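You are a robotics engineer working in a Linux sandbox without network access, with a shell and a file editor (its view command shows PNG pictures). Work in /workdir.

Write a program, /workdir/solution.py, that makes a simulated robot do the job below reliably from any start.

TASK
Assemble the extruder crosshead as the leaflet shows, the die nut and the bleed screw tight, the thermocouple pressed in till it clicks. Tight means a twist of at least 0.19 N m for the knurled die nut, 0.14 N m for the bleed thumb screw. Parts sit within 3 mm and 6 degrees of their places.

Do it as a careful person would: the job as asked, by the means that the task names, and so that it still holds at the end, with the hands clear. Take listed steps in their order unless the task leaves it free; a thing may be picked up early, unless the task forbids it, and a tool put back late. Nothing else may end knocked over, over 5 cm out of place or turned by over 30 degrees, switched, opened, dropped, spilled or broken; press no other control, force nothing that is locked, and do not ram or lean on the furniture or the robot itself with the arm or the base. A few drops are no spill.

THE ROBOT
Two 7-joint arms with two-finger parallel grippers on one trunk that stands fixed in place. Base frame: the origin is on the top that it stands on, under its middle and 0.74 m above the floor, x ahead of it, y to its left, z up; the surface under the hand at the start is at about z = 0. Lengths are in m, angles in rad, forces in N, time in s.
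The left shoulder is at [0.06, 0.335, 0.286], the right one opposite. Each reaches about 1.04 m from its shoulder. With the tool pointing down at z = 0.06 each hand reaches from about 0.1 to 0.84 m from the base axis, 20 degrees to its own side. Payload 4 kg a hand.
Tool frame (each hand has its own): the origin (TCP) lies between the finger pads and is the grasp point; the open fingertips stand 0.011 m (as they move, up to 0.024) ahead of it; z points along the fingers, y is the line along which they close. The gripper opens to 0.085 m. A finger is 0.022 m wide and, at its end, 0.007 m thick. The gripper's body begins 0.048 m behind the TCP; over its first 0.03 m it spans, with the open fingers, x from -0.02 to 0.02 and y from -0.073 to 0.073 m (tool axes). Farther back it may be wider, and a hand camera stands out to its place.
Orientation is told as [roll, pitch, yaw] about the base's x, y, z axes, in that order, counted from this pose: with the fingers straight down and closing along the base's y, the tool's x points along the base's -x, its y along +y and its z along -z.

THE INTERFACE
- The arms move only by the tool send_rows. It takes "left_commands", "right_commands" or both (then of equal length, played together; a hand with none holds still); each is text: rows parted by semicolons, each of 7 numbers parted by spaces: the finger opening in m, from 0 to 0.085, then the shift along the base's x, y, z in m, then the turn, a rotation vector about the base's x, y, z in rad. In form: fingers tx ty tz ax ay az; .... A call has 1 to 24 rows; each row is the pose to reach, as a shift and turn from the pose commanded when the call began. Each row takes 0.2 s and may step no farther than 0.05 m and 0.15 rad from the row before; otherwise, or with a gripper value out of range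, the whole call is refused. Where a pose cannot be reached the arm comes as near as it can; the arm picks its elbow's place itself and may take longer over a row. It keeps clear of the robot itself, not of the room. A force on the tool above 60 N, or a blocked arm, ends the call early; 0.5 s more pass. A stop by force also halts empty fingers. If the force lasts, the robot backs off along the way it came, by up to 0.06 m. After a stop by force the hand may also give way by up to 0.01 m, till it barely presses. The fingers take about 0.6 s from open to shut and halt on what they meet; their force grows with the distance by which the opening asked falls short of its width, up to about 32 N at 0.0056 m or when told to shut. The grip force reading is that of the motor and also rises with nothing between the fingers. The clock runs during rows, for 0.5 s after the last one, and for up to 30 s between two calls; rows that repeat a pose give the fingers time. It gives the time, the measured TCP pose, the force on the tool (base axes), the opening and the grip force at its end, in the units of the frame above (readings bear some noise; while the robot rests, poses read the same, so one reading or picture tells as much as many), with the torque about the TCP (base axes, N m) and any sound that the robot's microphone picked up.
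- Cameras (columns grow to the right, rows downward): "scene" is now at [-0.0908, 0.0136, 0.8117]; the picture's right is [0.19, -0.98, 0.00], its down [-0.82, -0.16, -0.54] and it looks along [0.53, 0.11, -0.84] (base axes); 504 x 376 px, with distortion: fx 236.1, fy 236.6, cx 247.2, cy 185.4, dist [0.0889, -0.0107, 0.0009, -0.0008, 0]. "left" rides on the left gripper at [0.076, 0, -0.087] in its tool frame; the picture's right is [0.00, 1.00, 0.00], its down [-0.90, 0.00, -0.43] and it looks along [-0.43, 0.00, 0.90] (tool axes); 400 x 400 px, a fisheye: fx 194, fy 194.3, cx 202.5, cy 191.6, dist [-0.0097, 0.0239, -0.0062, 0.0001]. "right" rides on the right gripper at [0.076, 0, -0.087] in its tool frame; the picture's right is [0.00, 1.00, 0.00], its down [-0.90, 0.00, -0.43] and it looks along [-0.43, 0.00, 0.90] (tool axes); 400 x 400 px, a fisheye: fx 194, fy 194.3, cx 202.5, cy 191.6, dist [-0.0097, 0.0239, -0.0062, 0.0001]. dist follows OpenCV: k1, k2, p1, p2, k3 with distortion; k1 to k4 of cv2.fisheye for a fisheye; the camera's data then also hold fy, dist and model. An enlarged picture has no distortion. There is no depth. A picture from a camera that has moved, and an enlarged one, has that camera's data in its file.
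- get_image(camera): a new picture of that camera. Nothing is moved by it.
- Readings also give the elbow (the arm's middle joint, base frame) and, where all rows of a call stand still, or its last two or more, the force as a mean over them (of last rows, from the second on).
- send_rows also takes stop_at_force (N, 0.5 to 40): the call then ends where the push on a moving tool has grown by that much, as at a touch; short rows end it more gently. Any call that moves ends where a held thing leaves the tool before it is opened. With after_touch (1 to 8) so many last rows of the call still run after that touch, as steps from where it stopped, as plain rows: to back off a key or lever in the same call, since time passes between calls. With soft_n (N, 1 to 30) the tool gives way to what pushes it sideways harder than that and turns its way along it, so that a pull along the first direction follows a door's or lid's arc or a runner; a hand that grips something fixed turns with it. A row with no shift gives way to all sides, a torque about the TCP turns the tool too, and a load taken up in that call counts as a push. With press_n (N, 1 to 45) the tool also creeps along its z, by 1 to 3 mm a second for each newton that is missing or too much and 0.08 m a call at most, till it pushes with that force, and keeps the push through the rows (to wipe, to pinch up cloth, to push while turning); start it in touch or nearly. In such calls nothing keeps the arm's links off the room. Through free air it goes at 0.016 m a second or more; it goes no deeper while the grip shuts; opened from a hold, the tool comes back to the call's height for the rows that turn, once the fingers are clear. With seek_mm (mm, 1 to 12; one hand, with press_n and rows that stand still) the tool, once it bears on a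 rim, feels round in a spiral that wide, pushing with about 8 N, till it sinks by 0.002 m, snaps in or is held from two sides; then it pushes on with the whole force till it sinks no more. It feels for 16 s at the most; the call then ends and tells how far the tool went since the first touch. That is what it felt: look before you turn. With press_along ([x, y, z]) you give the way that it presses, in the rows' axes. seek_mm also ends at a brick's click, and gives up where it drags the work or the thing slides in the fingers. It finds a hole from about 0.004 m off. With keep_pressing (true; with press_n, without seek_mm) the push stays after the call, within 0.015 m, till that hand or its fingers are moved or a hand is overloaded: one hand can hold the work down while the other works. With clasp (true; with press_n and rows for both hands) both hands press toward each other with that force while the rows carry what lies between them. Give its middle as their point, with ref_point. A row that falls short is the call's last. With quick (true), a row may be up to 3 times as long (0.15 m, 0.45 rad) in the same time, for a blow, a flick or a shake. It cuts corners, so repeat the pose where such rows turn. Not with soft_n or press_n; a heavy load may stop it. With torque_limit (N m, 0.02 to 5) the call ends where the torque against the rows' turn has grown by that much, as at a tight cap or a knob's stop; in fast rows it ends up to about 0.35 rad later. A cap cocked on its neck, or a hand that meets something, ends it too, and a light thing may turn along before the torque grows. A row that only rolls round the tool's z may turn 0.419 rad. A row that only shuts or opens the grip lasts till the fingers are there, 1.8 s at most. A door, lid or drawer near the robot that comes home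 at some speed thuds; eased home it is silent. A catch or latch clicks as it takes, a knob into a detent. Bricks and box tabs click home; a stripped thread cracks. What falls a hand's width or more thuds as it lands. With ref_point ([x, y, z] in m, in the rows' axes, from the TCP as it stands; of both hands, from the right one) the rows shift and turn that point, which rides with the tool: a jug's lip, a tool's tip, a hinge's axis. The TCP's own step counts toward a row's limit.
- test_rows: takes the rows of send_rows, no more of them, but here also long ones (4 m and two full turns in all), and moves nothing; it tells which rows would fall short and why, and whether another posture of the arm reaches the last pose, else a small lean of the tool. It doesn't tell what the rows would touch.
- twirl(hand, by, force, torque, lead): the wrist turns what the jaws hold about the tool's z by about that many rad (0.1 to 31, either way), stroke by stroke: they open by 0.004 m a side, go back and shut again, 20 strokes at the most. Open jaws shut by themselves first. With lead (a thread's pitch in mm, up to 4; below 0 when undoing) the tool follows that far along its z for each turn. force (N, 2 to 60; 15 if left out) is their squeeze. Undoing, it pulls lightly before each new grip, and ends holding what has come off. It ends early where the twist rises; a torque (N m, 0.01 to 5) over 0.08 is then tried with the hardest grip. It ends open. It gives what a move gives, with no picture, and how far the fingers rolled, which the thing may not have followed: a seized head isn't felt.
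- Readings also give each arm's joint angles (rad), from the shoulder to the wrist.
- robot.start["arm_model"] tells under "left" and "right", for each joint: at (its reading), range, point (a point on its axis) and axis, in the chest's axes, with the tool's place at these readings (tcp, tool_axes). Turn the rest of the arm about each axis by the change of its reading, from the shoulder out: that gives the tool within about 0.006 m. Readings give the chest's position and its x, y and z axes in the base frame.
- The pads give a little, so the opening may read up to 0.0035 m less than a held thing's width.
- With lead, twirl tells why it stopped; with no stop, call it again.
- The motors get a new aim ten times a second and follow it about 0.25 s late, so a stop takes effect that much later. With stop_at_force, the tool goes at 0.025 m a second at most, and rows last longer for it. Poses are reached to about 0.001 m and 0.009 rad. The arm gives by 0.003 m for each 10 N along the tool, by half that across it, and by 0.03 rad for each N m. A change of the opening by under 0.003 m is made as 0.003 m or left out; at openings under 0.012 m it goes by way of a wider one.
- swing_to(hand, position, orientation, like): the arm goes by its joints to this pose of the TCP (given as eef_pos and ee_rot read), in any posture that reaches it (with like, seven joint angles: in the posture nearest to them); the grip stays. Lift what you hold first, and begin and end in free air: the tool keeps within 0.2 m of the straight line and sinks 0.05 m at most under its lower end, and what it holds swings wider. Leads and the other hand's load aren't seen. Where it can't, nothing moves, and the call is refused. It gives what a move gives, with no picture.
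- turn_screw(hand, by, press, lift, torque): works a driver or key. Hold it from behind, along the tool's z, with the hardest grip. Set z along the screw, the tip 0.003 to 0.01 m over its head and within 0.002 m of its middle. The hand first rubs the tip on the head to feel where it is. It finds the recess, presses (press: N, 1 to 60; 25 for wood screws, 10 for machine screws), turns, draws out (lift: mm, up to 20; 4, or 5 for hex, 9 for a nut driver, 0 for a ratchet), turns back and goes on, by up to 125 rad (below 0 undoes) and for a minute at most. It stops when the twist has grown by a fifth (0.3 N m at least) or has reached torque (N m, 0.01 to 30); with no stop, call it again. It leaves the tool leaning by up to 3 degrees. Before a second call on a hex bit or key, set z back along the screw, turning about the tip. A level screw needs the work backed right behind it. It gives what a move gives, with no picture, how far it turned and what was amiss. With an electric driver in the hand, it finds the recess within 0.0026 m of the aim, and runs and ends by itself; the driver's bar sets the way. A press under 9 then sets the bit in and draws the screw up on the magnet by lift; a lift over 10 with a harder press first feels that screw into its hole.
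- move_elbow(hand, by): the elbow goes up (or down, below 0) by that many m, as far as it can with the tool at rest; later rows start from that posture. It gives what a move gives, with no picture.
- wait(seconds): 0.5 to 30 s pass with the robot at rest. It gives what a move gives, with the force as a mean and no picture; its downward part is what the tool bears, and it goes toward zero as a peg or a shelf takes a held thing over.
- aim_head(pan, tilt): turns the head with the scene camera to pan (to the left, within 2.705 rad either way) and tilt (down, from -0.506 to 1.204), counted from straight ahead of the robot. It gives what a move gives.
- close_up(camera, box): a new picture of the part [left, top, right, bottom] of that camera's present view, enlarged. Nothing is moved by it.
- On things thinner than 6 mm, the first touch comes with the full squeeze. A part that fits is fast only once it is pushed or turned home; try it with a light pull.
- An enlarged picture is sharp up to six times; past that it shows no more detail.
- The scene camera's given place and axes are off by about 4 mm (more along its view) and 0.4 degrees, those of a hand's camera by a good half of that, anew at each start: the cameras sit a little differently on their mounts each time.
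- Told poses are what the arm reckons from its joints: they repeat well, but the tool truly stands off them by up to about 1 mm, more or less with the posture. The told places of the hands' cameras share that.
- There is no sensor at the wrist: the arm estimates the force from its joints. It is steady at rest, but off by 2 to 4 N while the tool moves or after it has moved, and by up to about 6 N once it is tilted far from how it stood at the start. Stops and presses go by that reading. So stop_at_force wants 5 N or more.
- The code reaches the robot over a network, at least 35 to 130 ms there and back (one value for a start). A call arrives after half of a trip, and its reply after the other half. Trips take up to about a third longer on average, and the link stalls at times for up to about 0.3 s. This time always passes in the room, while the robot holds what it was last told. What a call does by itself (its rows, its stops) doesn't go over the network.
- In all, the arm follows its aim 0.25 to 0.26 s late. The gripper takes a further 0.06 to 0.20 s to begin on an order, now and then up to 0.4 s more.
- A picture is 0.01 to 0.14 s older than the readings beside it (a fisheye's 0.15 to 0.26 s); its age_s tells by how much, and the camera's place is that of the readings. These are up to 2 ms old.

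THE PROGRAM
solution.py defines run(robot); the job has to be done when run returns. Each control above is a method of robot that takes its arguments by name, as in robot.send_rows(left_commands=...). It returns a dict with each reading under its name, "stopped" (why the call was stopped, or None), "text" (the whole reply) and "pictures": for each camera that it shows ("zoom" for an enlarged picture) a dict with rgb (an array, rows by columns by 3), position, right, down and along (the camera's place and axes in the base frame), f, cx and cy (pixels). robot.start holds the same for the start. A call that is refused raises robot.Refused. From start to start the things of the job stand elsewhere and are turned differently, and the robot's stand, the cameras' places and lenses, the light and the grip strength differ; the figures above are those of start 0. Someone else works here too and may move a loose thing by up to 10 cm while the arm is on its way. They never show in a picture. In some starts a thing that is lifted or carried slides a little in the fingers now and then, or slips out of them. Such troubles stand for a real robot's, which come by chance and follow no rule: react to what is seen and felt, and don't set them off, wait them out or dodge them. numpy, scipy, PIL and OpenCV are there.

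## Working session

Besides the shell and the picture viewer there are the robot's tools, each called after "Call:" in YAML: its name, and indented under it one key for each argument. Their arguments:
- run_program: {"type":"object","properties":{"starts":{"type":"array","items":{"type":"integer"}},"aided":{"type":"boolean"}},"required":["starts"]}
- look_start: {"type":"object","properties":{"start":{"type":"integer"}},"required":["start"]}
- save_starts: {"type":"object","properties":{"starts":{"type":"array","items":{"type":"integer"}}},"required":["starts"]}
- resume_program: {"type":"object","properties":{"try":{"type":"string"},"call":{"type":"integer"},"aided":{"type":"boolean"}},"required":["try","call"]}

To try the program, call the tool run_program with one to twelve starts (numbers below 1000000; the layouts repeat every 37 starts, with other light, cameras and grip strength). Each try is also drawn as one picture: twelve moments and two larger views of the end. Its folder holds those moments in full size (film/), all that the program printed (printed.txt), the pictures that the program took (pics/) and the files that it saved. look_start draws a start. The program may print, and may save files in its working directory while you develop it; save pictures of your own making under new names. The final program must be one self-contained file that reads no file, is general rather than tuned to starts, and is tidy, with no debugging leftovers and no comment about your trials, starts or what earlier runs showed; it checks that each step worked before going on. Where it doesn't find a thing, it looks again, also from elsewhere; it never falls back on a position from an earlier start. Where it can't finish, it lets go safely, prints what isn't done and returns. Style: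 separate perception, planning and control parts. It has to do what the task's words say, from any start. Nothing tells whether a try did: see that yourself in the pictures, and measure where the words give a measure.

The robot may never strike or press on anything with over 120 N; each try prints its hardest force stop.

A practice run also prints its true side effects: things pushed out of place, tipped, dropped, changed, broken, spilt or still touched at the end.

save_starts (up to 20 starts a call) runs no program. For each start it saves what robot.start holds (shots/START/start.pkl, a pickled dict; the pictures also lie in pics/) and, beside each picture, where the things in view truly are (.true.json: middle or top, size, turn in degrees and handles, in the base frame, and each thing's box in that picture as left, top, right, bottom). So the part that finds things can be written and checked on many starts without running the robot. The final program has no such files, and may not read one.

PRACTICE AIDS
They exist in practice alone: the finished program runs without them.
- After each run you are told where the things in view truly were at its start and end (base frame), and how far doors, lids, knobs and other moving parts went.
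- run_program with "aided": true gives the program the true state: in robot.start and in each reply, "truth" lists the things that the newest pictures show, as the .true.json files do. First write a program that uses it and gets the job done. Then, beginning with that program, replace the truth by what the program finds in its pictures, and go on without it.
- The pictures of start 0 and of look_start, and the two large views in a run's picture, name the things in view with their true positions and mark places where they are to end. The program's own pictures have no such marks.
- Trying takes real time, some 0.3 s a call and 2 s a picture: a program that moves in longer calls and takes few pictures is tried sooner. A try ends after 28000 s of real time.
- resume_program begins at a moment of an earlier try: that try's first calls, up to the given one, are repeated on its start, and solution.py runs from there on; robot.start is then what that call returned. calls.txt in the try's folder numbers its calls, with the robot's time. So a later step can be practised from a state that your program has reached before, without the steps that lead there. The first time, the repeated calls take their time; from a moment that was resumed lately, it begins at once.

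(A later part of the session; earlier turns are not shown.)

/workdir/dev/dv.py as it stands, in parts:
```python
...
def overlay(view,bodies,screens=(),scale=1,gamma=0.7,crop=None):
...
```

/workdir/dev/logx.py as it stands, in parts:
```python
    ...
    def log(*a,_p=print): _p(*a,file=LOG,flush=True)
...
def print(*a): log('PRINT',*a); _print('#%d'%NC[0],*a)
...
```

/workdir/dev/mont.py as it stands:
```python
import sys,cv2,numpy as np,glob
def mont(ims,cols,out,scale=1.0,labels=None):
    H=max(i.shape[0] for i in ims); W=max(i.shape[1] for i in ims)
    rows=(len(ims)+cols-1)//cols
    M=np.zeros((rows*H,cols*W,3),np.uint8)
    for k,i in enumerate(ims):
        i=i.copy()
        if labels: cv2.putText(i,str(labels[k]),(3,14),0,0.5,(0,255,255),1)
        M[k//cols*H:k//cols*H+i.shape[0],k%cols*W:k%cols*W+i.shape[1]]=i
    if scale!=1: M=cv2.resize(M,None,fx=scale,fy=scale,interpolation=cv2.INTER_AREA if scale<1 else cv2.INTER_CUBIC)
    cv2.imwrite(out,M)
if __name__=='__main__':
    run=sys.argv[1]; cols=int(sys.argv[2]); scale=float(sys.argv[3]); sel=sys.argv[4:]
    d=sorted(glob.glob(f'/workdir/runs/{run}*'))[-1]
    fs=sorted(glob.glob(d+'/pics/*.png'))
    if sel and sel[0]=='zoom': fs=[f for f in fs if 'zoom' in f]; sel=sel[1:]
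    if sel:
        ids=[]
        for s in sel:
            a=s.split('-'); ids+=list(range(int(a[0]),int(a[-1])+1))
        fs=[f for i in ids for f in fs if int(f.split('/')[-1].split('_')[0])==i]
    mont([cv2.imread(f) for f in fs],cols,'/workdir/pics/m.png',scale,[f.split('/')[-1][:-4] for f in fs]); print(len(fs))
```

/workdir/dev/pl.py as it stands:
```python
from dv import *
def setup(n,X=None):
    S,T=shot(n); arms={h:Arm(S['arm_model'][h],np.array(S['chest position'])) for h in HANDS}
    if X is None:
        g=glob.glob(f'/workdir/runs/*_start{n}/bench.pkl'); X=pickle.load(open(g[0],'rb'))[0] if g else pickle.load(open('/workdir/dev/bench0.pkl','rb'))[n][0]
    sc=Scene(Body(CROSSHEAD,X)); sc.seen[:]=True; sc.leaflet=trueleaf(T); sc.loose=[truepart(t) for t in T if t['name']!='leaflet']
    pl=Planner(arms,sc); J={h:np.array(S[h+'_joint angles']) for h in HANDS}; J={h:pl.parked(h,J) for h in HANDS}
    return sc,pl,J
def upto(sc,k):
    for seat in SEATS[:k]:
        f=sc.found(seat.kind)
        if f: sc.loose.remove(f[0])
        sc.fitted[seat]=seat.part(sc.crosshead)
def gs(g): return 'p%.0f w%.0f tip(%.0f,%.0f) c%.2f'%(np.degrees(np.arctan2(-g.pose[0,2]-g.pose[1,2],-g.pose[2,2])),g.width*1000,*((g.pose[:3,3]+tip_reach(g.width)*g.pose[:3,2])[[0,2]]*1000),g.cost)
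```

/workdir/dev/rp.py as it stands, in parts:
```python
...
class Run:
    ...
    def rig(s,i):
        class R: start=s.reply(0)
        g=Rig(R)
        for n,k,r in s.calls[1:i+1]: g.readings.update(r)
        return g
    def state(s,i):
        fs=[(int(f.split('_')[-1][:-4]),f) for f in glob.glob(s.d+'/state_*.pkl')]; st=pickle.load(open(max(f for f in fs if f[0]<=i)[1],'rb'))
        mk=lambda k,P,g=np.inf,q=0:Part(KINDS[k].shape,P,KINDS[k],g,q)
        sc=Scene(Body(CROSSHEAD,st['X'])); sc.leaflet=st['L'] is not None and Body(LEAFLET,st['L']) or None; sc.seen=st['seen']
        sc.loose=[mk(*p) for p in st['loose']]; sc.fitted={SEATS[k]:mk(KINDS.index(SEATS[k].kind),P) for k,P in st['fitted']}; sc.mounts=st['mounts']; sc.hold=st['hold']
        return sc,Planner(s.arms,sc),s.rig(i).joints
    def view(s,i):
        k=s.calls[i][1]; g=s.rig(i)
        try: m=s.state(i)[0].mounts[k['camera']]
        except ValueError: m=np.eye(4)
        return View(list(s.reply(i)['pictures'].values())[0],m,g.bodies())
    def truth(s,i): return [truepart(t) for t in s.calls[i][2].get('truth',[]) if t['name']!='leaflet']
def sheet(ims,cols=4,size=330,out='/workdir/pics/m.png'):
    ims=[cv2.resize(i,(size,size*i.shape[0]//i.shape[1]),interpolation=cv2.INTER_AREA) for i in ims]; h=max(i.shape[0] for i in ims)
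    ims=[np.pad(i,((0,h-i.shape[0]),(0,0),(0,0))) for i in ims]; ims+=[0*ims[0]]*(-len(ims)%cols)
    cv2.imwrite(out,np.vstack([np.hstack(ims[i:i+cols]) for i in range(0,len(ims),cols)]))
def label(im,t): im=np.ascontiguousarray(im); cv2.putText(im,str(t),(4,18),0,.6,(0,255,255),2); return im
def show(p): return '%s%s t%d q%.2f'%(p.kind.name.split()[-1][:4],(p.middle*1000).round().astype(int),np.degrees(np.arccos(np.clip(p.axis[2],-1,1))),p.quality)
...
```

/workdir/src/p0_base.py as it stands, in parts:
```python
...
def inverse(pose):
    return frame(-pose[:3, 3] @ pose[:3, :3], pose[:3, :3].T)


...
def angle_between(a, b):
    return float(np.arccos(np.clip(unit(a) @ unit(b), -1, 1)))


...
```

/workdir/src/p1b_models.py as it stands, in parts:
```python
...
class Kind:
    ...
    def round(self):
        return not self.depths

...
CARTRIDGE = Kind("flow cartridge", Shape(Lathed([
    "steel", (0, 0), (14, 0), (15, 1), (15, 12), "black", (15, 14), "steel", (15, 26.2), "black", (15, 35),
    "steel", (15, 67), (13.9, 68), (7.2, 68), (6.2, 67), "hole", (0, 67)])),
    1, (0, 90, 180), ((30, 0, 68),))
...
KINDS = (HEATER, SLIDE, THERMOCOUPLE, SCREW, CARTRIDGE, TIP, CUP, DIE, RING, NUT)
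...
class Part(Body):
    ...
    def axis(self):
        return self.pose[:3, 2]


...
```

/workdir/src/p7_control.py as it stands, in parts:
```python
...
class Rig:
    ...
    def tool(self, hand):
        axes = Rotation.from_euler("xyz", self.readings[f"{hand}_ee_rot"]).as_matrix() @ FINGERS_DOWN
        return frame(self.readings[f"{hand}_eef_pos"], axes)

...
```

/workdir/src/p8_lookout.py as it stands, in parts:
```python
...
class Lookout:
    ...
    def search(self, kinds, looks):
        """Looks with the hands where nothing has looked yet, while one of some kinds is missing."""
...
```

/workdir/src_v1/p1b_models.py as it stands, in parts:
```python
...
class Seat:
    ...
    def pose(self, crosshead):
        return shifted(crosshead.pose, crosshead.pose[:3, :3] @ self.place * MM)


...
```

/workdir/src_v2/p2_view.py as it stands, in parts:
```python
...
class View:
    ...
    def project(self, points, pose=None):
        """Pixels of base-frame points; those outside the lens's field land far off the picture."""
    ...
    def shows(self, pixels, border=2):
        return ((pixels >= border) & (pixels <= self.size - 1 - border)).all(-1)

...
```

```bash
cd /workdir && awk '/^  #22[0-9] /{p=1} /^  #242 /{p=0} p' runs/012_start6/log.txt | cut -c1-210
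```

```text
  #220 389.8 send_rows r {'stop_at_force': 6} [320.1 -23.4  32. ] w13.9 F [-0.4 -0.6  0.5] q [ 1.28  0.74  0.55  1.94 -0.48  0.67 -2.01]
  #221 391.0 send_rows r  [320.1 -23.5  31.8] w22.8 F [-0.7 -0.8 -0.1] q [ 1.28  0.74  0.55  1.94 -0.48  0.68 -2.01]
  #222 393.1 send_rows r  [320.3 -22.8 130.3] w22.8 F [-1.2  1.8 -0.9] q [ 1.39  0.56  0.7   1.86 -0.35  0.94 -2.1 ]
    leg 0.8s ther[320 -40   8] t93 q1.00 right pitch 45 w14 lvl 39 lean 48 cost 4.4 to seat
  #223 396.9 swing_to r  [320.   -8.8 126.8] w22.8 F [-0.9  0.7 -1. ] q [ 0.01  0.    0.01  0.   -0.   -0.    0.01]
  #224 398.3 send_rows r  [320.9  -8.5 126.5] w25.7 F [-0.9  0.5 -1.3] q [ 1.32  1.02  0.41  1.2   0.09  1.69 -2.56]
  #225 close_up {'camera': 'right', 'box': [83, 107, 324, 349]}
    update 0.5s - [] + []
    measure 0.0s ther[320 -39   8] t93 q1.00 [-0.1 -0.7  0.8]/[-1.5  0.  -0.1] sup 0.44
  #226 399.7 swing_to r  [319.8  -8.4 126.3] w25.7 F [-0.8  0.5 -0.3] q [ 0.    0.    0.01  0.   -0.    0.    0.  ]
  #227 401.1 send_rows r  [319.3  -7.3 126.2] w25.7 F [-1.   0.7 -1.1] q [ 1.33  1.02  0.41  1.21  0.1   1.68 -2.55]
  #228 402.7 send_rows r  [319.4  -8.3  72.2] w25.7 F [-0.9  0.9 -1.4] q [ 1.33  1.09  0.4   1.23  0.08  1.58 -2.57]
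  #229 close_up {'camera': 'right', 'box': [160, 174, 246, 260]}
    measure 0.1s ther[320 -40   8] t93 q1.00 [ 0.   0.1 -1.1]/[-1.5  0.1 -0.1] sup 0.23
  #230 404.6 send_rows r  [319.2  -8.6 127.2] w25.7 F [-2.5  0.4 -1.4] q [ 1.34  1.    0.42  1.22  0.1   1.66 -2.54]
PRINT thermocouple: the thermocouple is not where it was a moment ago
    leg 0.7s ther[320 -39   8] t93 q1.00 right pitch 45 w14 lvl 33 lean 48 cost 4.4 to seat
  #231 406.6 send_rows r  [320.7 -13.4 126.6] w25.7 F [-1.6  1.2 -0.5] q [ 1.34  1.01  0.42  1.23  0.1   1.66 -2.54]
  #232 close_up {'camera': 'right', 'box': [82, 111, 325, 354]}
    update 0.6s - [] + []
    measure 0.0s ther[321 -39   8] t92 q1.00 [ 0.  -1.   0.2]/[-1.1 -0.  -0.1] sup 0.36
  #233 408.1 swing_to r  [319.6 -14.  126.4] w25.7 F [-1.8  2.  -0.8] q [ 0.01  0.    0.01 -0.   -0.01  0.    0.  ]
  #234 409.5 send_rows r  [319.7 -13.9 127.7] w25.7 F [-0.8  1.2 -1.2] q [ 1.34  1.    0.42  1.25  0.11  1.65 -2.53]
  #235 411.1 send_rows r  [319.8 -14.   71.6] w25.7 F [-0.1  0.7 -0.5] q [ 1.34  1.09  0.41  1.26  0.08  1.56 -2.56]
  #236 close_up {'camera': 'right', 'box': [159, 180, 246, 267]}
    measure 0.1s ther[321 -39   8] t93 q1.00 [-0.  -0.8 -0.7]/[-1.3  0.1 -0.1] sup 0.16
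  #237 413.0 send_rows r  [319.6 -13.6 127.4] w25.7 F [-0.7  0.9 -1.3] q [ 1.35  1.    0.43  1.25  0.11  1.65 -2.53]
PRINT thermocouple: the thermocouple is not where it was a moment ago
    leg 0.8s ther[321 -39   8] t92 q1.00 right pitch 45 w14 lvl 36 lean 48 cost 4.3 to seat
  #238 415.2 send_rows r  [320.5 -10.5 126.2] w25.7 F [-2.5  1.  -2.2] q [ 1.35  1.01  0.43  1.23  0.1   1.66 -2.53]
  #239 close_up {'camera': 'right', 'box': [82, 109, 325, 352]}
    update 0.8s - [] + []
    measure 0.0s ther[321 -39   8] t92 q1.00 [0.  0.  0.1]/[-0.5 -0.  -0. ] sup 0.53
  #240 417.5 send_rows r  [318.9 -11.1 127.7] w25.7 F [-1.3  1.4 -1.6] q [ 1.35  1.    0.42  1.24  0.11  1.65 -2.53]
  #241 419.0 send_rows r  [318.9 -10.9  71.6] w25.7 F [-1.4  0.6 -1.1] q [ 1.35  1.09  0.41  1.25  0.08  1.56 -2.56]
```

```bash
cd /workdir/dev && export OMP_NUM_THREADS=1 OPENBLAS_NUM_THREADS=1 && cat dv.py | head -70; awk '/^  #42[7-9] /{p=1} /^  #452 /{p=0} p' ../runs/012_start6/log.txt | grep -v "swing_to\|send_rows" | cut -c1-210; awk '/^  #5[1-2] /{p=1} /^  #62 /{p=0} p' ../runs/012_start6/log.txt | grep -v "swing_to\|send_rows" | cut -c1-210;  awk '/^  #35[0-9] /{p=1} /^  #377 /{p=0} p' ../runs/012_start6/log.txt | grep -v "swing_to" | cut -c1-170
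```

```text
import sys,os,re,glob,json,pickle,time; sys.path.insert(0,'/workdir/dev')
for _f in sorted(glob.glob('/workdir/src/p*.py')): exec(compile(open(_f).read(),_f,'exec'))
from mont import mont
np.set_printoptions(precision=4,suppress=True,linewidth=170)
def rundir(run): 
    g=glob.glob(f'/workdir/runs/{run}')+sorted(glob.glob(f'/workdir/runs/{run}*')); return g[0]
def load(run,n):
    f=glob.glob(f'{rundir(run)}/pics/{n:03d}_*.png' if not isinstance(n,str) else f'{rundir(run)}/pics/{n}.png')[0]
    p=json.load(open(f[:-4]+'.json')); p={k:(np.array(v) if isinstance(v,list) else v) for k,v in p.items()}
    p['rgb']=np.ascontiguousarray(cv2.imread(f)[...,::-1]); return p
def zooms(run): return sorted(int(f.split('/')[-1].split('_')[0]) for f in glob.glob(f'{rundir(run)}/pics/*zoom.png'))
def shot(s):
    S=pickle.load(open(f'/workdir/shots/{s}/start.pkl','rb')); T={}
    for c in ['scene','left','right']:
        for t in json.load(open(f'/workdir/shots/{s}/pics/000_{c}.true.json'))['things']: T[(t['name'],tuple(t['centre']))]=t
    return S,list(T.values())
def overlay(view,bodies,screens=(),scale=1,gamma=0.7,crop=None):
    im=(255*(view.rgb[...,::-1]/255.)**gamma).astype(np.uint8); im=cv2.resize(im,None,fx=scale,fy=scale,interpolation=cv2.INTER_CUBIC); allp=[]
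    for b in bodies:
        o=Outline(view,b,screens,0); off,w=o.matches()
        for p,f,k in zip(o.pixels,off,w):
            q=(p+0.5)*scale-0.5; allp.append(q); cv2.circle(im,(int(q[0]*16),int(q[1]*16)),12,(0,255,0) if abs(f)<1.3 and k>0.2 else (0,0,255),-1,cv2.LINE_AA,4)
    if crop and allp:
        a=np.array(allp); lo=np.maximum(a.min(0)-15,0).astype(int); hi=(a.max(0)+15).astype(int); im=im[lo[1]:hi[1],lo[0]:hi[0]]; k=crop/max(im.shape[:2]); im=cv2.resize(im,None,fx=k,fy=k,interpolation=cv2.INTER_AREA)
    return im
def rectify(v,o,u,w,ur,vr,s=8,grid=5,gamma=0.7):
    U,V=np.meshgrid(np.arange(ur[0]*s,ur[1]*s)/s,np.arange(vr[1]*s,vr[0]*s,-1)/s)
    X=np.array(o)+(U[...,None]*np.array(u)+V[...,None]*np.array(w))/1000
    im=cv2.remap(np.ascontiguousarray(v.rgb[...,::-1]),v.project(X).astype(np.float32),None,cv2.INTER_CUBIC)
    im=(255*(im/255.)**gamma).astype(np.uint8); ov=im.copy()
    if grid:
      for a in range(-(-ur[0]//grid)*grid,ur[1],grid):
        x=int((a-ur[0])*s); cv2.line(ov,(x,0),(x,9999),(255,255,0),1)
        if a%(2*grid)==0: [cv2.putText(i,str(a),(x-6,im.shape[0]-4),0,0.4,(0,0,255),1) for i in (im,ov)]
      for a in range(-(-vr[0]//grid)*grid,vr[1],grid):
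        y=int((vr[1]-a)*s); cv2.line(ov,(0,y),(9999,y),(255,255,0),1)
        if a%(2*grid)==0: [cv2.putText(i,str(a),(2,y+4),0,0.4,(0,0,255),1) for i in (im,ov)]
    return cv2.addWeighted(im,0.75,ov,0.25,0)
def dimfit(make,par,free,items,reaches,pose_spread,cams=0):
    """dev: fit model dimensions. items: list of (view, camkey, posekey); pose_spread: {posekey:(pose,spread6)}"""
    pk=list(pose_spread); ck=sorted({c for _,c,_ in items if c is not None}); par=dict(par)
    poses={k:v[0] for k,v in pose_spread.items()}; mounts={c:np.eye(4) for c in ck}; mounts[None]=np.eye(4)
    acc=np.zeros(6*len(pk)+6*len(ck)+len(free))
    sp=np.r_[np.concatenate([pose_spread[k][1] for k in pk]),np.tile([.002]*3+[.004]*3,len(ck)),[2.0]*len(free)]
    for reach in reaches:
        sh=make(par); lines=[]
        for v,c,k in items: v.pose=v.told@mounts[c]; lines.append(Outline(v,Body(sh,poses[k]),getattr(v,'screens',()),reach))
        off,w=map(np.concatenate,zip(*(l.matches() for l in lines))); scale=np.concatenate([np.full(len(l.points),max(.5,l.reach/4)) for l in lines])
        J=np.zeros((len(off),len(sp))); i0=0
        alt=[make({**par,f:par[f]+0.02}) for f in free]
        for l,(v,c,k) in zip(lines,items):
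            s=slice(i0,i0+len(l.points)); i0=s.stop
            if not len(l.points): continue
            def d(pts,P,C): return ((v.project(placed(P,pts),C)-l.pixels)*l.normals).sum(1)
            for j in range(6):
                e=np.zeros(6); a=6*pk.index(k)+j; e[j]=sp[a]*.01; J[s,a]=d(l.points,nudged(poses[k],e),v.pose)/.01
                if c is not None: a=6*len(pk)+6*ck.index(c)+j; e[j]=sp[a]*.01; J[s,a]=d(l.points,poses[k],nudged(v.pose,e))/.01
            from scipy.spatial import cKDTree
            eye=local(poses[k],v.eye); spc=max(4*l.grain,.8*MM)
            for j,a in enumerate(alt):
                p,t=a.edges(eye,spc); i=cKDTree(p).query(l.points)[1]; dd=p[i]-l.points; dd-=t[i]*(dd*t[i]).sum(1)[:,None]
                dd[np.linalg.norm(dd,axis=1)>5e-5]=0
                J[s,len(sp)-len(free)+j]=d(l.points+dd,poses[k],v.pose)/.01
        ch=np.zeros(len(sp))
        for _ in range(8):
            r=off-J@ch; tr=0.1*w/(scale**2+r**2)/(1+(r/(3*scale))**2); H=J.T*tr@J+np.eye(len(sp)); ch=np.linalg.solve(H,J.T*tr@off-acc/sp)
        ch*=sp; acc+=ch
        for i,k in enumerate(pk): poses[k]=nudged(poses[k],ch[6*i:6*i+6])
        for i,c in enumerate(ck): mounts[c]=nudged(mounts[c],ch[6*len(pk)+6*i:][:6])
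        for i,f in enumerate(free): par[f]+=ch[len(sp)-len(free)+i]
  #427 close_up {'camera': 'right', 'box': [122, 109, 284, 271]}
    measure_crosshead 0.1s [ 0.3 -0.6  0.1]/[-0.  -0.   0.1]
    measure_seated 0.0s guide tip [ 0.   0.1 -0.7]/[-0.1 -0.   0. ] sup 0.79
===== die cup #427 cpu 134s mem 365MB
    leg 1.7s cup[151 153  83] t90 q1.02 right pitch 60 w38 lvl 26 lean 30 cost 4.0 to seat
  #430 close_up {'camera': 'right', 'box': [70, 8, 336, 274]}
    update 0.6s - [] + []
    measure 0.0s cup[153 152  82] t90 q1.02 [0.9 1.  2.3]/[-0.7  0.9  0. ] sup 0.37
  #434 close_up {'camera': 'right', 'box': [169, 136, 265, 232]}
    measure 0.1s cup[153 153  82] t88 q1.02 [ 0.7  1.  -1.8]/[ 2.1 -2.5 -0. ] sup 0.10
PRINT die cup: the die cup is not where it was a moment ago
    leg 1.9s cup[153 152  82] t90 q1.02 left pitch 45 w38 lvl 24 lean 48 cost 4.4 to seat
  #441 close_up {'camera': 'left', 'box': [51, 104, 309, 362]}
    update 1.3s - ['nut[193 250  64] t0 q0.45'] + []
    measure 0.0s cup[154 151  82] t92 q1.02 [-0.9  3.   0.9]/[ 7.8  1.9 -0.1] sup 0.49
  #445 close_up {'camera': 'left', 'box': [144, 180, 235, 272]}
    measure 0.1s cup[154 152  84] t95 q1.02 [-3.1  0.5 -0.8]/[ 0.2  2.9 -0. ] sup 0.12
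PRINT die cup: the die cup is not where it was a moment ago
    leg 1.3s cup[154 151  82] t92 q1.02 left pitch 45 w38 lvl 15 lean 50 cost 4.0 to seat
  #448 close_up {'camera': 'left', 'box': [52, 115, 309, 373]}
    update 2.6s - ['cup[154 151  82] t92 q1.02'] + []
PRINT die cup: the die cup is no longer where it was
    leg 0.2s cup[  -8 -217   17] t0 q2.14 left pitch 15 w38 lvl 16 lean 15 cost 1.6 to seat
  #51 close_up {'camera': 'scene', 'box': [128, 47, 212, 110]}
    update 0.1s - [] + []
===== cartridge heater #51 cpu 20s mem 161MB
    leg 10.3s heat[323 141  33] t0 q1.75 None
    leg 10.7s heat[211 262  33] t0 q1.40 None
    leg 9.5s heat[ 47 137  33] t0 q2.06 None
  #54 close_up {'camera': 'left', 'box': [86, 76, 319, 310]}
    update 7.4s - ['cup[150 152  86] t90 q0.93'] + []
PRINT cartridge heater: no way was found to grip it where it lies
  #56 aim_head {'pan': 0.3002553872374212, 'tilt': 1.173651078641417}
  #57 wait {'seconds': 0.5}
  #58 get_image {'camera': 'scene'}
  #59 close_up {'camera': 'scene', 'box': [184, 157, 298, 242]}
    update 2.6s - [] + []
  #60 close_up {'camera': 'scene', 'box': [174, 113, 274, 188]}
    update 2.4s - [] + ['cup[154 175  74] t90 q1.08']
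  #61 close_up {'camera': 'scene', 'box': [260, 164, 369, 245]}
    update 1.4s - [] + []
  #350 782.9 send_rows l  [ 164.6 -258.   128.2] w41.9 F [-0.5  1.4  3.5] q [ 0.78  0.94 -0.45  1.39 -0.53  0.93  1.9 ]
  #351 close_up {'camera': 'left', 'box': [155, 193, 250, 289]}
    measure 0.1s cart[ 155 -264   34] t0 q2.02 [-0.6  0.2 -0.1]/[-0.1  0.2  0. ] sup 0.63
  #352 785.4 send_rows l {'stop_at_force': 10} [ 163.7 -258.2   82.6] w41.9 F [-2.5  0.7  3.6] q [ 0.77  1.02 -0.46  1.41 -0.54  0.85  1.96]
  #353 787.1 send_rows l  [ 163.8 -258.3   82.7] w29.7 F [-2.   0.2  3.4] q [ 0.77  1.02 -0.46  1.41 -0.54  0.86  1.96]
  #354 789.3 send_rows l  [ 164.1 -258.3  182.6] w29.7 F [-0.1  2.9 -0.3] q [ 0.78  0.86 -0.45  1.36 -0.54  1.02  1.83]
  #355 close_up {'camera': 'left', 'box': [120, 157, 285, 322]}
    measure_held 0.2s [-4.2  0.   3.3]/[-0.   0.8 -0. ] sup 0.72
  #357 793.6 send_rows l  [211.1  90.1 199.9] w29.0 F [ 0.6  1.2 -1.6] q [ 0.22  0.62 -0.54  1.8  -0.2   1.39  2.47]
  #358 close_up {'camera': 'left', 'box': [122, 159, 283, 320]}
    measure_held 0.2s [-0.4  0.3 -4. ]/[-0.   5.5 -0. ] sup 0.96
    measure_crosshead 0.1s [0.5 0.2 0.5]/[ 0. -0.  0.]
  #359 796.0 send_rows l {'stop_at_force': 8} [208.   89.4 175.2] w29.0 F [ 0.1  0.9 -0.1] q [ 0.24  0.59 -0.54  1.88 -0.17  1.25  2.47]
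  #360 close_up {'camera': 'left', 'box': [121, 153, 285, 317]}
    measure_held 0.1s [ 0.6  0.1 -0.3]/[-0.  -0.4 -0. ] sup 0.95
    measure_crosshead 0.0s [0.3 0.  0.4]/[ 0. -0. -0.]
  #361 797.7 send_rows l {'stop_at_force': 8} [208.   89.2 165.1] w29.0 F [0.2 0.3 2.1] q [ 0.24  0.62 -0.54  1.88 -0.16  1.23  2.47]
      | stopped in row 2 (left hand): the force on the tool changed by as much as was asked; the commanded pose now lies on the row's line, as far along as the tool got
  #362 814.7 send_rows l {'press_n': 10, 'seek_mm': 4, 'press_along': [0, 0, -1]} [209.1  93.5 164.2] w29.0 F [-2.3 -4.8  9. ] q [ 0.21  0.62 -0.56  1.9  -0.15  1.22  2.4
      | the left tool went since the first touch: [0.0013, 0.0041, -0.0008]
    lower 0.5s flow cartridge 53.1
  #363 816.5 send_rows l  [209.3  96.6 197.4] w29.0 F [ 0.3  0.8 -1.2] q [ 0.19  0.56 -0.58  1.86 -0.17  1.32  2.45]
  #364 close_up {'camera': 'left', 'box': [121, 153, 285, 318]}
    measure_held 0.2s [ 0.8  0.2 -1.2]/[-0.  -0.3 -0. ] sup 0.95
    measure_crosshead 0.1s [ 0.3 -0.1  0.2]/[ 0. -0. -0.]
  #365 818.9 send_rows l {'stop_at_force': 8} [208.2  89.6 172.6] w29.0 F [-1.9  1.7 -1. ] q [ 0.22  0.61 -0.57  1.87 -0.15  1.25  2.45]
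  #366 close_up {'camera': 'left', 'box': [121, 153, 286, 319]}
    measure_held 0.2s [ 0.5 -0.1  0. ]/[ 0.  -0.2  0. ] sup 0.93
    measure_crosshead 0.1s [0.4 0.  0.4]/[ 0. -0. -0.]
  #367 820.6 send_rows l {'stop_at_force': 8} [208.4  89.3 163.5] w29.0 F [-1.   0.7 -0.8] q [ 0.22  0.63 -0.57  1.88 -0.14  1.23  2.45]
      | stopped in row 2 (left hand): the force on the tool changed by as much as was asked; the commanded pose now lies on the row's line, as far along as the tool got
  #368 834.6 send_rows l {'press_n': 10, 'seek_mm': 4, 'press_along': [0, 0, -1]} [201.7  89.2 152.5] w28.7 F [-1.2  1.2 -2.2] q [ 0.22  0.67 -0.58  1.89 -0.14  1.21  2.4
      | the left tool went since the first touch: [-0.0065, -0.0001, -0.0109]
      | stopped in row 3 (left hand): it sank and bears again, or is held from two sides; the commanded pose is now the measured one
    lower 0.6s flow cartridge 43.1
  #369 836.4 send_rows l  [201.3  89.5 199.8] w28.7 F [-0.1 -0.1 -2.2] q [ 0.2   0.58 -0.62  1.84 -0.17  1.34  2.41]
  #370 close_up {'camera': 'left', 'box': [120, 153, 286, 319]}
    measure_held 0.2s [ 0.3 -0.1 -0.2]/[ 0.  -0.7  0. ] sup 0.95
    measure_crosshead 0.1s [0.4 0.2 0.1]/[ 0. -0. -0.]
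  #371 838.9 send_rows l {'stop_at_force': 8} [209.2  89.3 172.6] w28.7 F [-0.2  1.4 -0.6] q [ 0.19  0.64 -0.6   1.86 -0.14  1.26  2.43]
  #372 close_up {'camera': 'left', 'box': [120, 154, 286, 320]}
    measure_held 0.2s [0.5 0.1 0.2]/[-0.  -0.7 -0. ] sup 0.96
    measure_crosshead 0.1s [ 0.4 -0.1  0.3]/[-0. -0.  0.]
  #373 840.7 send_rows l {'stop_at_force': 8} [208.1  89.4 162.2] w28.7 F [-0.5 -0.4 -0.4] q [ 0.19  0.67 -0.6   1.87 -0.14  1.24  2.44]
      | stopped in row 2 (left hand): the force on the tool changed by as much as was asked; the commanded pose now lies on the row's line, as far along as the tool got
  #374 855.3 send_rows l {'press_n': 10, 'seek_mm': 4, 'press_along': [0, 0, -1]} [204.3  89.7 148.4] w28.7 F [0.8 0.8 0.1] q [ 0.2   0.7  -0.61  1.89 -0.12  1.2   2.42]
      | the left tool went since the first touch: [-0.0045, 0.0, -0.0139]
      | stopped in row 3 (left hand): it sank and bears again, or is held from two sides; the commanded pose is now the measured one
    lower 0.6s flow cartridge 39.6
  #375 857.0 send_rows l  [204.1  89.7 200.4] w28.7 F [-2.3  0.5 -2.3] q [ 0.17  0.6  -0.65  1.84 -0.15  1.34  2.39]
PRINT flow cartridge: the flow cartridge does not go in
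```

```bash
cd /workdir/dev && export OMP_NUM_THREADS=1 OPENBLAS_NUM_THREADS=1 && cat > t20.py <<'E'
from rp import *
r=Run('012_start6'); ims=[]
for i in (229,236,430,448):
    v=r.view(i); sc,pl,J=r.state(i)
    ims.append(label(overlay(v,[p for p in sc.loose if v.shows(v.project(p.middle))],[],1),i))
for i in (351,355,358,360,364,372):
    v=r.view(i); sc,pl,J=r.state(i+1); h=sc.hold
    sc2=r.state(i+2)[0]
    ims.append(label(v.rgb[...,::-1].copy(),i))
    print(i,[ (show(t),t.axis.round(3)) for t in r.truth(i) if t.kind is CARTRIDGE], r.rig(i).tool('left')[:3,2].round(3), r.rig(i).tool('left')[:3,3].round(4))
print(sc.crosshead.pose[:3,3],sc.crosshead.pose[:3,0])
sheet(ims,5,380)
E
python3 t20.py
```

```text
351 [('cart[ 155 -264   34] t0 q0.00', array([0., 0., 1.]))] [-0.611 -0.348 -0.711] [ 0.1646 -0.258   0.1282]
355 [('cart[ 156 -264  134] t0 q0.00', array([0., 0., 1.]))] [-0.614 -0.354 -0.706] [ 0.1641 -0.2583  0.1826]
358 [('cart[202  90 151] t0 q0.00', array([0.003, 0.017, 1.   ]))] [-0.699  0.005 -0.715] [0.2111 0.0901 0.1999]
360 [('cart[203  89 126] t7 q0.00', array([0.023, 0.12 , 0.993]))] [-0.624 -0.001 -0.781] [0.208  0.0894 0.1752]
364 [('cart[203  96 149] t4 q0.00', array([0.017, 0.068, 0.998]))] [-0.628  0.005 -0.778] [0.2093 0.0966 0.1974]
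372 [('cart[205  89 126] t7 q0.00', array([0.036, 0.134, 0.99 ]))] [-0.646  0.005 -0.763] [0.2092 0.0893 0.1726]
[0.2006 0.0904 0.    ] [-0.0016 -1.      0.    ]
```

View /workdir/pics/m.png

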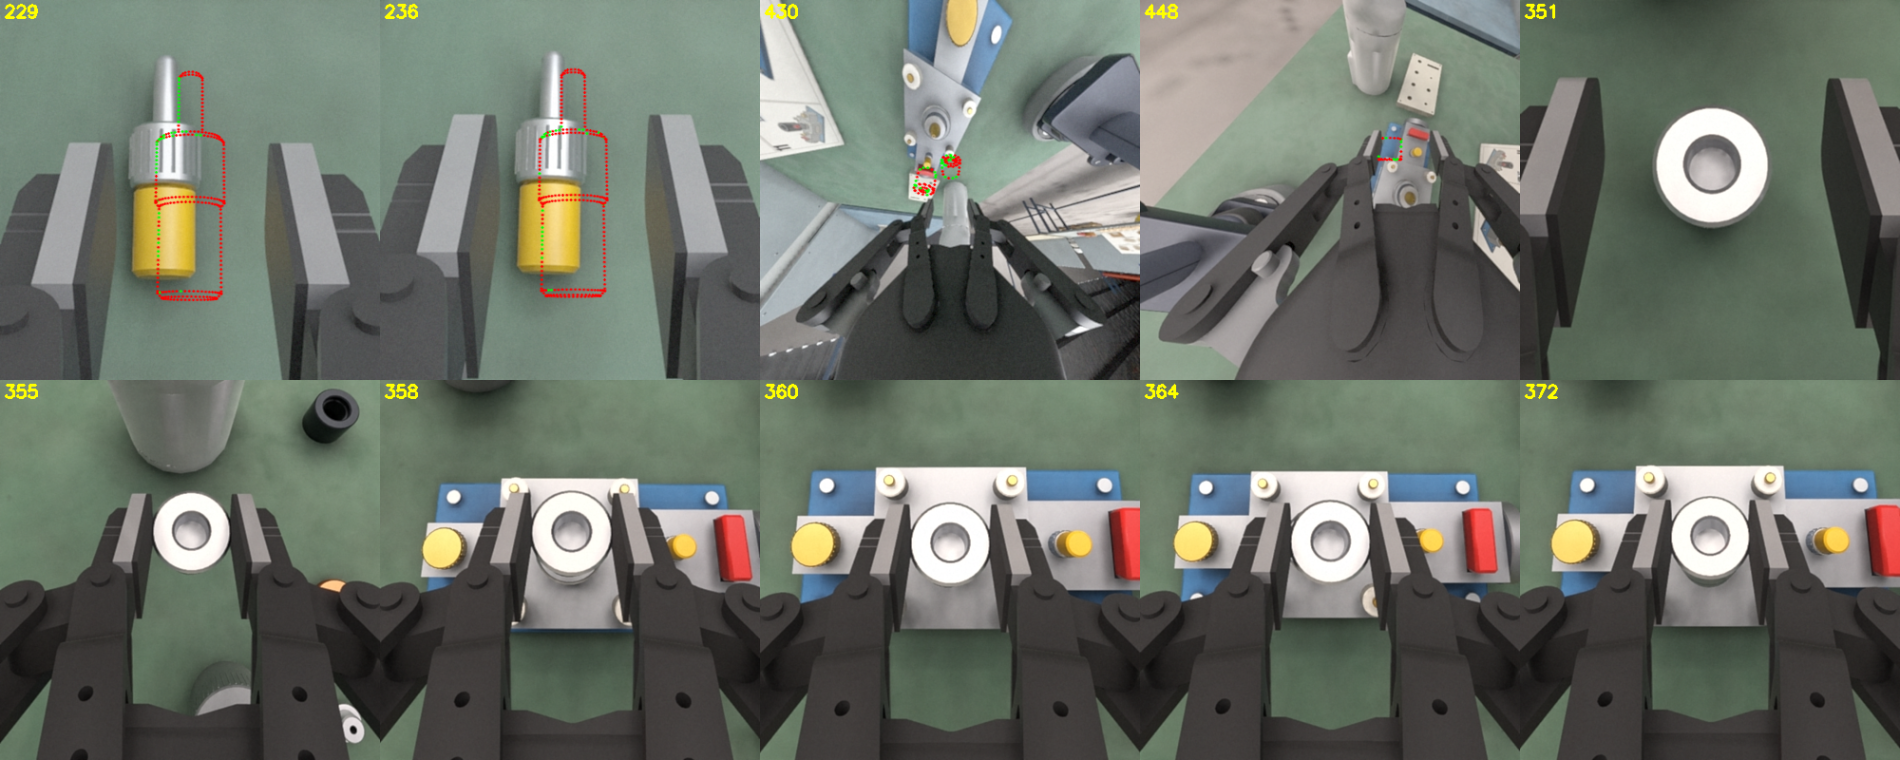

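```bash
cd /workdir/dev && export OMP_NUM_THREADS=1 OPENBLAS_NUM_THREADS=1 && ls ../runs/012_start6 | grep -v state_; sed -n '/def truepart/,/^def trueleaf/p' dv.py; python3 - <<'E'
from rp import *
r=Run('012_start6')
print(r.calls[358][2]['truth'][0])
E
grep -n -A3 "twirl" ../runs/012_start7/log.txt | grep -v "^--" | grep "twirl\||" | cut -c1-190 | tail -22
```

```text
calls.txt
film
film.png
log.txt
pics
printed.txt
replies.pkl
solution.py
def truepart(t):
    for k,kind in KEY.items():
        if k in t['name']:
            R=turn(EZ,np.radians(t['yaw']))@turn(EY,np.radians(t['tilt'])); c=np.array(t['centre'],float)
            P=frame(c-R[:,2]*kind.height/2,R)
            if t['foot_top_z'][0]<0.002: P[2,3]-=placed(P,kind.shape.skin(.002))[:,2].min()
            return Part(kind.shape,P,kind)
def trueleaf(T):
{'name': 'cartridge heater', 'centre': [0.165, 0.055, 0.059], 'size': [0.017, 0.017, 0.066], 'yaw': 98.0, 'tilt': 0, 'foot_top_z': [0.026, 0.092]}
380:  #238 556.2 twirl l {'by': 12.566370614359172, 'force': 15, 'torque': 0.19, 'lead': 1.35} [457.6  49.9  89.4] w38.9 F [1.1 1.3 0.5] q [ 0.1   0.86 -0.87  1.65  0.76  1.    1.91]
381-      | fingers rolled: 12.566
382-      | strokes: 5
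409:  #256 657.7 twirl r {'by': 12.566370614359172, 'force': 15, 'torque': 0.19, 'lead': 1.35} [457.8  49.8  85.6] w37.9 F [-0.1 -0.3  1.9] q [ 0.77  0.78  0.02  1.44 -0.03  0.91 -0.86]
410-      | fingers rolled: 11.99
411-      | strokes: 7
412-      | stopped: the twist at the wrist rose to the torque asked for
418:  #260 672.4 twirl r {'by': 12.566370614359172, 'force': 15, 'torque': 0.19, 'lead': 1.35} [458.4  50.   86.1] w38.4 F [-0.9  0.7  2.6] q [ 0.8   0.78  0.08  1.42 -0.07  0.93 -1.02]
419-      | fingers rolled: 0.035
420-      | strokes: 2
421-      | stopped: the twist at the wrist rose to the torque asked for
638:  #388 951.3 twirl r {'by': 12.566370614359172, 'force': 15, 'torque': 0.25, 'lead': 2} [540.4  49.9 138.9] w66.8 F [-1.3 -0.1  0.9] q [ 0.69  0.86  0.05  1.07 -0.04  1.21 -0.91]
639-      | fingers rolled: 12.566
640-      | strokes: 6
646:  #392 1022.1 twirl r {'by': 12.566370614359172, 'force': 15, 'torque': 0.25, 'lead': 2} [540.   50.3 134.3] w67.6 F [-1.9 -0.8 -0.6] q [ 0.57  0.88 -0.2   1.08  0.16  1.2   0.13]
647-      | fingers rolled: 11.99
648-      | strokes: 7
649-      | stopped: the twist at the wrist rose to the torque asked for
655:  #396 1038.7 twirl r {'by': 12.566370614359172, 'force': 15, 'torque': 0.25, 'lead': 2} [539.6  50.1 134.3] w68.4 F [-1.8 -1.   0.1] q [ 0.7   0.87  0.07  1.08 -0.06  1.21 -0.92]
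656-      | fingers rolled: 0.017
657-      | strokes: 2
658-      | stopped: the twist at the wrist rose to the torque asked for
```

```bash
cd /workdir/dev && export OMP_NUM_THREADS=1 OPENBLAS_NUM_THREADS=1 && cat > t21.py <<'E'
from rp import *
# held measurements against truth
for name in ('012_start3','012_start4','012_start6','012_start7'):
    r=Run(name); L=open(r.d+'/log.txt').read().split('\n'); last=None
    for n,l in enumerate(L):
        if 'measure_held' in l:
            i=int(L[n-1].split()[0][1:]); sc,pl,J=r.state(i); hand,k,gp,w=sc.hold; kind=KINDS[k]; tool=r.rig(i).tool(hand)
            P=Part(kind.shape,tool@inverse(gp),kind); v=r.view(i)
            T=[t for t in r.truth(i) if t.kind is kind]
            if not T: continue
            t=min(T,key=lambda t:np.linalg.norm(t.middle-P.middle))
            d=((t.middle-P.middle)@tool[:3,:3]*1000).round(1); a=np.degrees(np.cross(P.axis,t.axis)@tool[:3,:3]).round(0)
            va=np.degrees(angle_between(P.axis,v.eye-P.middle)); pitch=np.degrees(np.arccos(np.clip(-gp[2,2],-1,1)))
            m=re.search(r'\[(.*?)\]/\[(.*?)\] sup (.*)',l); ms=np.array(m[1].split(),float); mr=np.array(m[2].split(),float)
            if np.abs(d).max()>1.8 or np.abs(a).max()>2 or np.abs(ms).max()>1.5 or np.abs(mr).max()>2 or float(m[3])<0.5 or va<30:
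                print(name[-1],i,kind.name[-8:],'pitch %.0f view %.0f'%(pitch,va),'true-belief',d,a,'meas',ms,mr,m[3])
E
python3 t21.py
```

```text
3 127 e heater pitch 45 view 71 true-belief [ 0.2 -0.2 -1.8] [ 0.  0. -0.] meas [ 1.3  0.5 -2.4] [ 0.1 -0.6 -0.1] 0.79
4 48 e heater pitch 0 view 32 true-belief [-0.1 -1.1 -0.7] [-0. -1. -0.] meas [-6.4  0.8  5.8] [ 0.3  2.7 -0. ] 0.81
4 51 e heater pitch 3 view 35 true-belief [ 4.2 -1.4 -6.2] [-1. -2.  0.] meas [ 0.2 -0.2 -0.5] [ 0.5 -0.5 -0. ] 0.80
4 53 e heater pitch 2 view 35 true-belief [ 4.8 -1.1 -6.1] [-1. -1.  0.] meas [ 0.3  0.1 -0.6] [ 0.1  0.6 -0. ] 0.81
4 107 e heater pitch 30 view 4 true-belief [ 1.2 -0.4  1. ] [ 0. -0.  0.] meas [-4.2  0.1  5.1] [-0.  0. -0.] 0.84
4 111 e heater pitch 30 view 5 true-belief [ 5.3 -0.6 -5. ] [-0.  1. -0.] meas [ 5.6  0.6 -7.9] [-0.1  0.1 -0. ] 0.95
4 113 e heater pitch 30 view 5 true-belief [-1.2 -0.7  3.7] [0. 1. 0.] meas [-0.2  0.1  0.2] [0.  0.4 0. ] 0.93
4 131 en slide pitch 15 view 19 true-belief [ 0.6 -0.2 -0.4] [-0. -0. -0.] meas [-0.3  0.5  0.4] [ 0.  -0.1  0. ] 0.86
4 134 en slide pitch 15 view 19 true-belief [ 0.6 -0.9 -0.9] [ 0. -0.  0.] meas [ 0.1 -0.1 -0.2] [ 0.  -0.5  0. ] 0.74
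4 136 en slide pitch 16 view 19 true-belief [ 0.8 -1.1 -0.5] [0. 0. 0.] meas [-0.4 -0.   0.5] [0.  0.3 0. ] 0.88
6 104 e heater pitch 0 view 31 true-belief [-0.4 -0.   1.1] [-0.  0.  0.] meas [-3.4 -0.   4.7] [-0.1  1.9  0. ] 0.94
6 107 e heater pitch 2 view 33 true-belief [ 1.5 -0.1 -3.7] [ 2.  1. -0.] meas [ 0.1 -0.  -0.1] [-0.1 -0.7  0. ] 0.90
6 109 e heater pitch 1 view 32 true-belief [ 2.9  0.3 -3.4] [ 1.  1. -0.] meas [0.1 0.1 0.1] [-0.   0.8 -0. ] 0.89
6 168 e heater pitch 45 view 7 true-belief [0.6 1.2 1.1] [-0. -2. -0.] meas [ 0.8 -0.3  0.8] [-0.  -0.1 -0. ] 0.86
6 172 e heater pitch 45 view 7 true-belief [-0.1  0.7  0.1] [-0. -1. -0.] meas [-0.6 -0.2 -0. ] [0. 0. 0.] 0.89
6 174 e heater pitch 45 view 7 true-belief [0.8 1.3 0.2] [-0. -1. -0.] meas [-3.   0.2  3.4] [-0.   4.5  0. ] 0.95
6 190 en slide pitch 15 view 20 true-belief [-0.2  0.  -0.3] [0. 0. 0.] meas [-0.3 -0.6 -0.1] [-0.1 -0.7  0. ] 0.73
6 194 en slide pitch 16 view 19 true-belief [ 0.8  0.5 -0.1] [-1. -0. -0.] meas [-0.5  1.2  0.1] [-0.2  0.4  0. ] 0.85
6 196 en slide pitch 15 view 19 true-belief [ 0.8 -0.3 -0.2] [-0.  0. -0.] meas [-0.2 -0.  -0.1] [-0. -0. -0.] 0.85
6 214 mocouple pitch 90 view 117 true-belief [ 0.6  0.4 -0.2] [  0.  -2. -24.] meas [ 0.6 -0.3 -0.2] [ 0.   0.1 -0. ] 0.70
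6 218 mocouple pitch 90 view 116 true-belief [-0.1  0.5  0.3] [ -0.   1. -57.] meas [-4.5  0.2  6. ] [-0.  -2.7  0. ] 0.80
6 265 mocouple pitch 60 view 89 true-belief [ 3.2 -0.3  1.8] [-29.   2.  49.] meas [-1.1  0.2  7.8] [-0.  -3.1 -0. ] 0.63
6 269 mocouple pitch 57 view 85 true-belief [ 5.7 -0.5 -6.7] [-1. -2.  1.] meas [-3.8 -0.   2.1] [ 0.   6.3 -0. ] 0.64
6 271 mocouple pitch 63 view 91 true-belief [ 6.  -0.9 -8.3] [-1. -4.  2.] meas [ 0.1 -0.2  0.2] [0.  0.2 0. ] 0.68
6 275 mocouple pitch 63 view 91 true-belief [  3.7   0.1 -12.3] [-0. -1.  1.] meas [-4.  -0.1 -8.3] [-0.   9.7  0.1] 0.71
6 277 mocouple pitch 73 view 102 true-belief [ 0.5 -0.  -1.6] [-2. -6.  5.] meas [-0.2 -0.5  0. ] [0.1 0.  0. ] 0.92
6 355 artridge pitch 45 view 6 true-belief [-0.6 -1.  -1. ] [ 0. -0.  0.] meas [-4.2  0.   3.3] [-0.   0.8 -0. ] 0.72
6 358 artridge pitch 44 view 5 true-belief [ 2.8 -0.4 -4.7] [ 1. -0.  1.] meas [-0.4  0.3 -4. ] [-0.   5.5 -0. ] 0.96
6 360 artridge pitch 39 view 0 true-belief [-0.4 -0.6 -3.1] [5. 1. 4.] meas [ 0.6  0.1 -0.3] [-0.  -0.4 -0. ] 0.95
6 364 artridge pitch 39 view 1 true-belief [ 0.6 -1.1 -2.6] [3. 1. 3.] meas [ 0.8  0.2 -1.2] [-0.  -0.3 -0. ] 0.95
6 366 artridge pitch 39 view 1 true-belief [ 0.2 -1.3 -0.8] [3. 1. 2.] meas [ 0.5 -0.1  0. ] [ 0.  -0.2  0. ] 0.93
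6 370 artridge pitch 40 view 1 true-belief [-1.5 -0.8 -4. ] [6. 0. 5.] meas [ 0.3 -0.1 -0.2] [ 0.  -0.7  0. ] 0.95
6 372 artridge pitch 40 view 2 true-belief [-1.5 -0.8 -4. ] [6. 2. 5.] meas [0.5 0.1 0.2] [-0.  -0.7 -0. ] 0.96
6 378 artridge pitch 41 view 3 true-belief [ 0.3 -1.2 -3.2] [4. 1. 3.] meas [ 1.  -0.9 -1.2] [ 0.  -0.3  0. ] 0.90
6 396 artridge pitch 0 view 28 true-belief [ 0.1 -0.5  0.9] [-0.  0. -0.] meas [-0.7  0.   1. ] [ 0.1  0.3 -0. ] 0.92
6 400 artridge pitch 0 view 29 true-belief [ 0.1 -0.1 -0.7] [0. 0. 0.] meas [ 0.1 -0.4 -0.3] [0.  0.2 0. ] 0.94
6 402 artridge pitch 1 view 29 true-belief [ 0.   0.8 -0.7] [-0.  0.  0.] meas [-0.2  0.3  0.1] [ 0.  0. -0.] 0.92
6 418 uide tip pitch 0 view 33 true-belief [ 0.6 -0.2  0.1] [-0. -0. -0.] meas [-5.6 -0.3  6.7] [-0.  3.  0.] 0.93
6 421 uide tip pitch 3 view 36 true-belief [ 4.5  0.2 -6.4] [ 3. -2. -0.] meas [ 1.4  0.1 -2. ] [-0.1 -0.8  0. ] 0.90
6 423 uide tip pitch 2 view 35 true-belief [ 3.5 -0.2 -4.9] [ 2. -1. -0.] meas [ 0.2  0.1 -0.2] [-0.1  0.4  0. ] 0.90
6 462 die cup pitch 15 view 50 true-belief [ 0.7 -1.4 -1.3] [ 0. -0. -0.] meas [-0.3 -1.7 -0.1] [ 0.1 -0.1 -0. ] 0.86
7 106 e heater pitch 30 view 5 true-belief [ 0.5 -0.3  0.4] [0. 0. 0.] meas [0.3 0.1 0.3] [ 0.  -0.8  0. ] 0.83
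7 110 e heater pitch 31 view 4 true-belief [1.2 0.1 0.4] [-1. -0. -0.] meas [ 0.  -0.3  0.3] [ 0. -1.  0.] 0.83
7 112 e heater pitch 32 view 3 true-belief [ 1.4 -0.   0.3] [-2.  0. -1.] meas [-0.3 -0.3 -0.2] [0. 0. 0.] 0.91
7 116 e heater pitch 32 view 4 true-belief [ 4.   0.6 -0.2] [-5.  0. -3.] meas [-0.6  0.1 -0.4] [-0.   0.7  0. ] 0.80
7 118 e heater pitch 31 view 4 true-belief [ 3.9  0.4 -0.1] [-5. -0. -3.] meas [-0.5 -0.1 -0. ] [0.  0.6 0. ] 0.82
7 134 en slide pitch 15 view 18 true-belief [ 2.7  0.8 -0. ] [0. 0. 0.] meas [1.  0.2 0.8] [-0.1  0.5 -0.1] 0.87
7 137 en slide pitch 14 view 18 true-belief [ 0.6  0.1 -0.1] [1. 0. 0.] meas [0.1 0.1 0.5] [-0.  -0.2 -0.1] 0.88
7 139 en slide pitch 15 view 17 true-belief [ 0.9 -0.2 -1.4] [ 0. -0.  0.] meas [-0.6  0.1  0.5] [0.  0.7 0. ] 0.88
7 155 mocouple pitch 105 view 63 true-belief [ 0.1 -0.   0.2] [ 13.  -1. -48.] meas [-0.4  0.7  0.6] [-0.   0.6 -0.1] 0.79
7 159 mocouple pitch 104 view 62 true-belief [ 0.3 -0.9 -0.7] [ 12.  -2. -47.] meas [-0.7  0.3  0.1] [-0.  0. -0.] 0.79
7 176 mocouple pitch 45 view 75 true-belief [ 1.  -0.4  1.5] [ 40.   1. -40.] meas [ 0.1  0.2 -0. ] [ 0.1 -0.7 -0.1] 0.57
7 181 mocouple pitch 44 view 75 true-belief [ 1.4 -0.6  1.4] [ 0. -2. -0.] meas [-10.5  -0.3  12.1] [0.1 8.9 0. ] 0.64
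7 183 mocouple pitch 53 view 83 true-belief [ 6.1 -0.  -9.4] [  1. -10.  -2.] meas [ 1.6  0.1 -2.1] [-0.   0.2  0. ] 0.76
7 276 artridge pitch 0 view 29 true-belief [ 3.1 -0.6 -4.1] [1. 2. 0.] meas [ 0.6 -0.3 -3.3] [ 0.5  2.1 -0. ] 0.92
7 297 uide tip pitch 0 view 33 true-belief [ 0.7 -0.2  0.2] [-0. -1. -0.] meas [-4.8 -0.   4.8] [ 0.2  3.1 -0. ] 0.88
7 300 uide tip pitch 3 view 36 true-belief [ 4.6  0.  -5.4] [-1. -3.  0.] meas [ 0.1 -0.2 -0.1] [ 0.2 -0.3 -0. ] 0.81
7 302 uide tip pitch 3 view 36 true-belief [ 4.2 -0.1 -5.3] [-1. -3.  0.] meas [-0.3  0.3 -0.4] [ 0.1  0.5 -0. ] 0.83
7 317 die cup pitch 0 view 36 true-belief [1.9 0.3 0.4] [0. 0. 0.] meas [ 0.5 -0.2  0.6] [ 0.1 -0.2  0. ] 0.82
```

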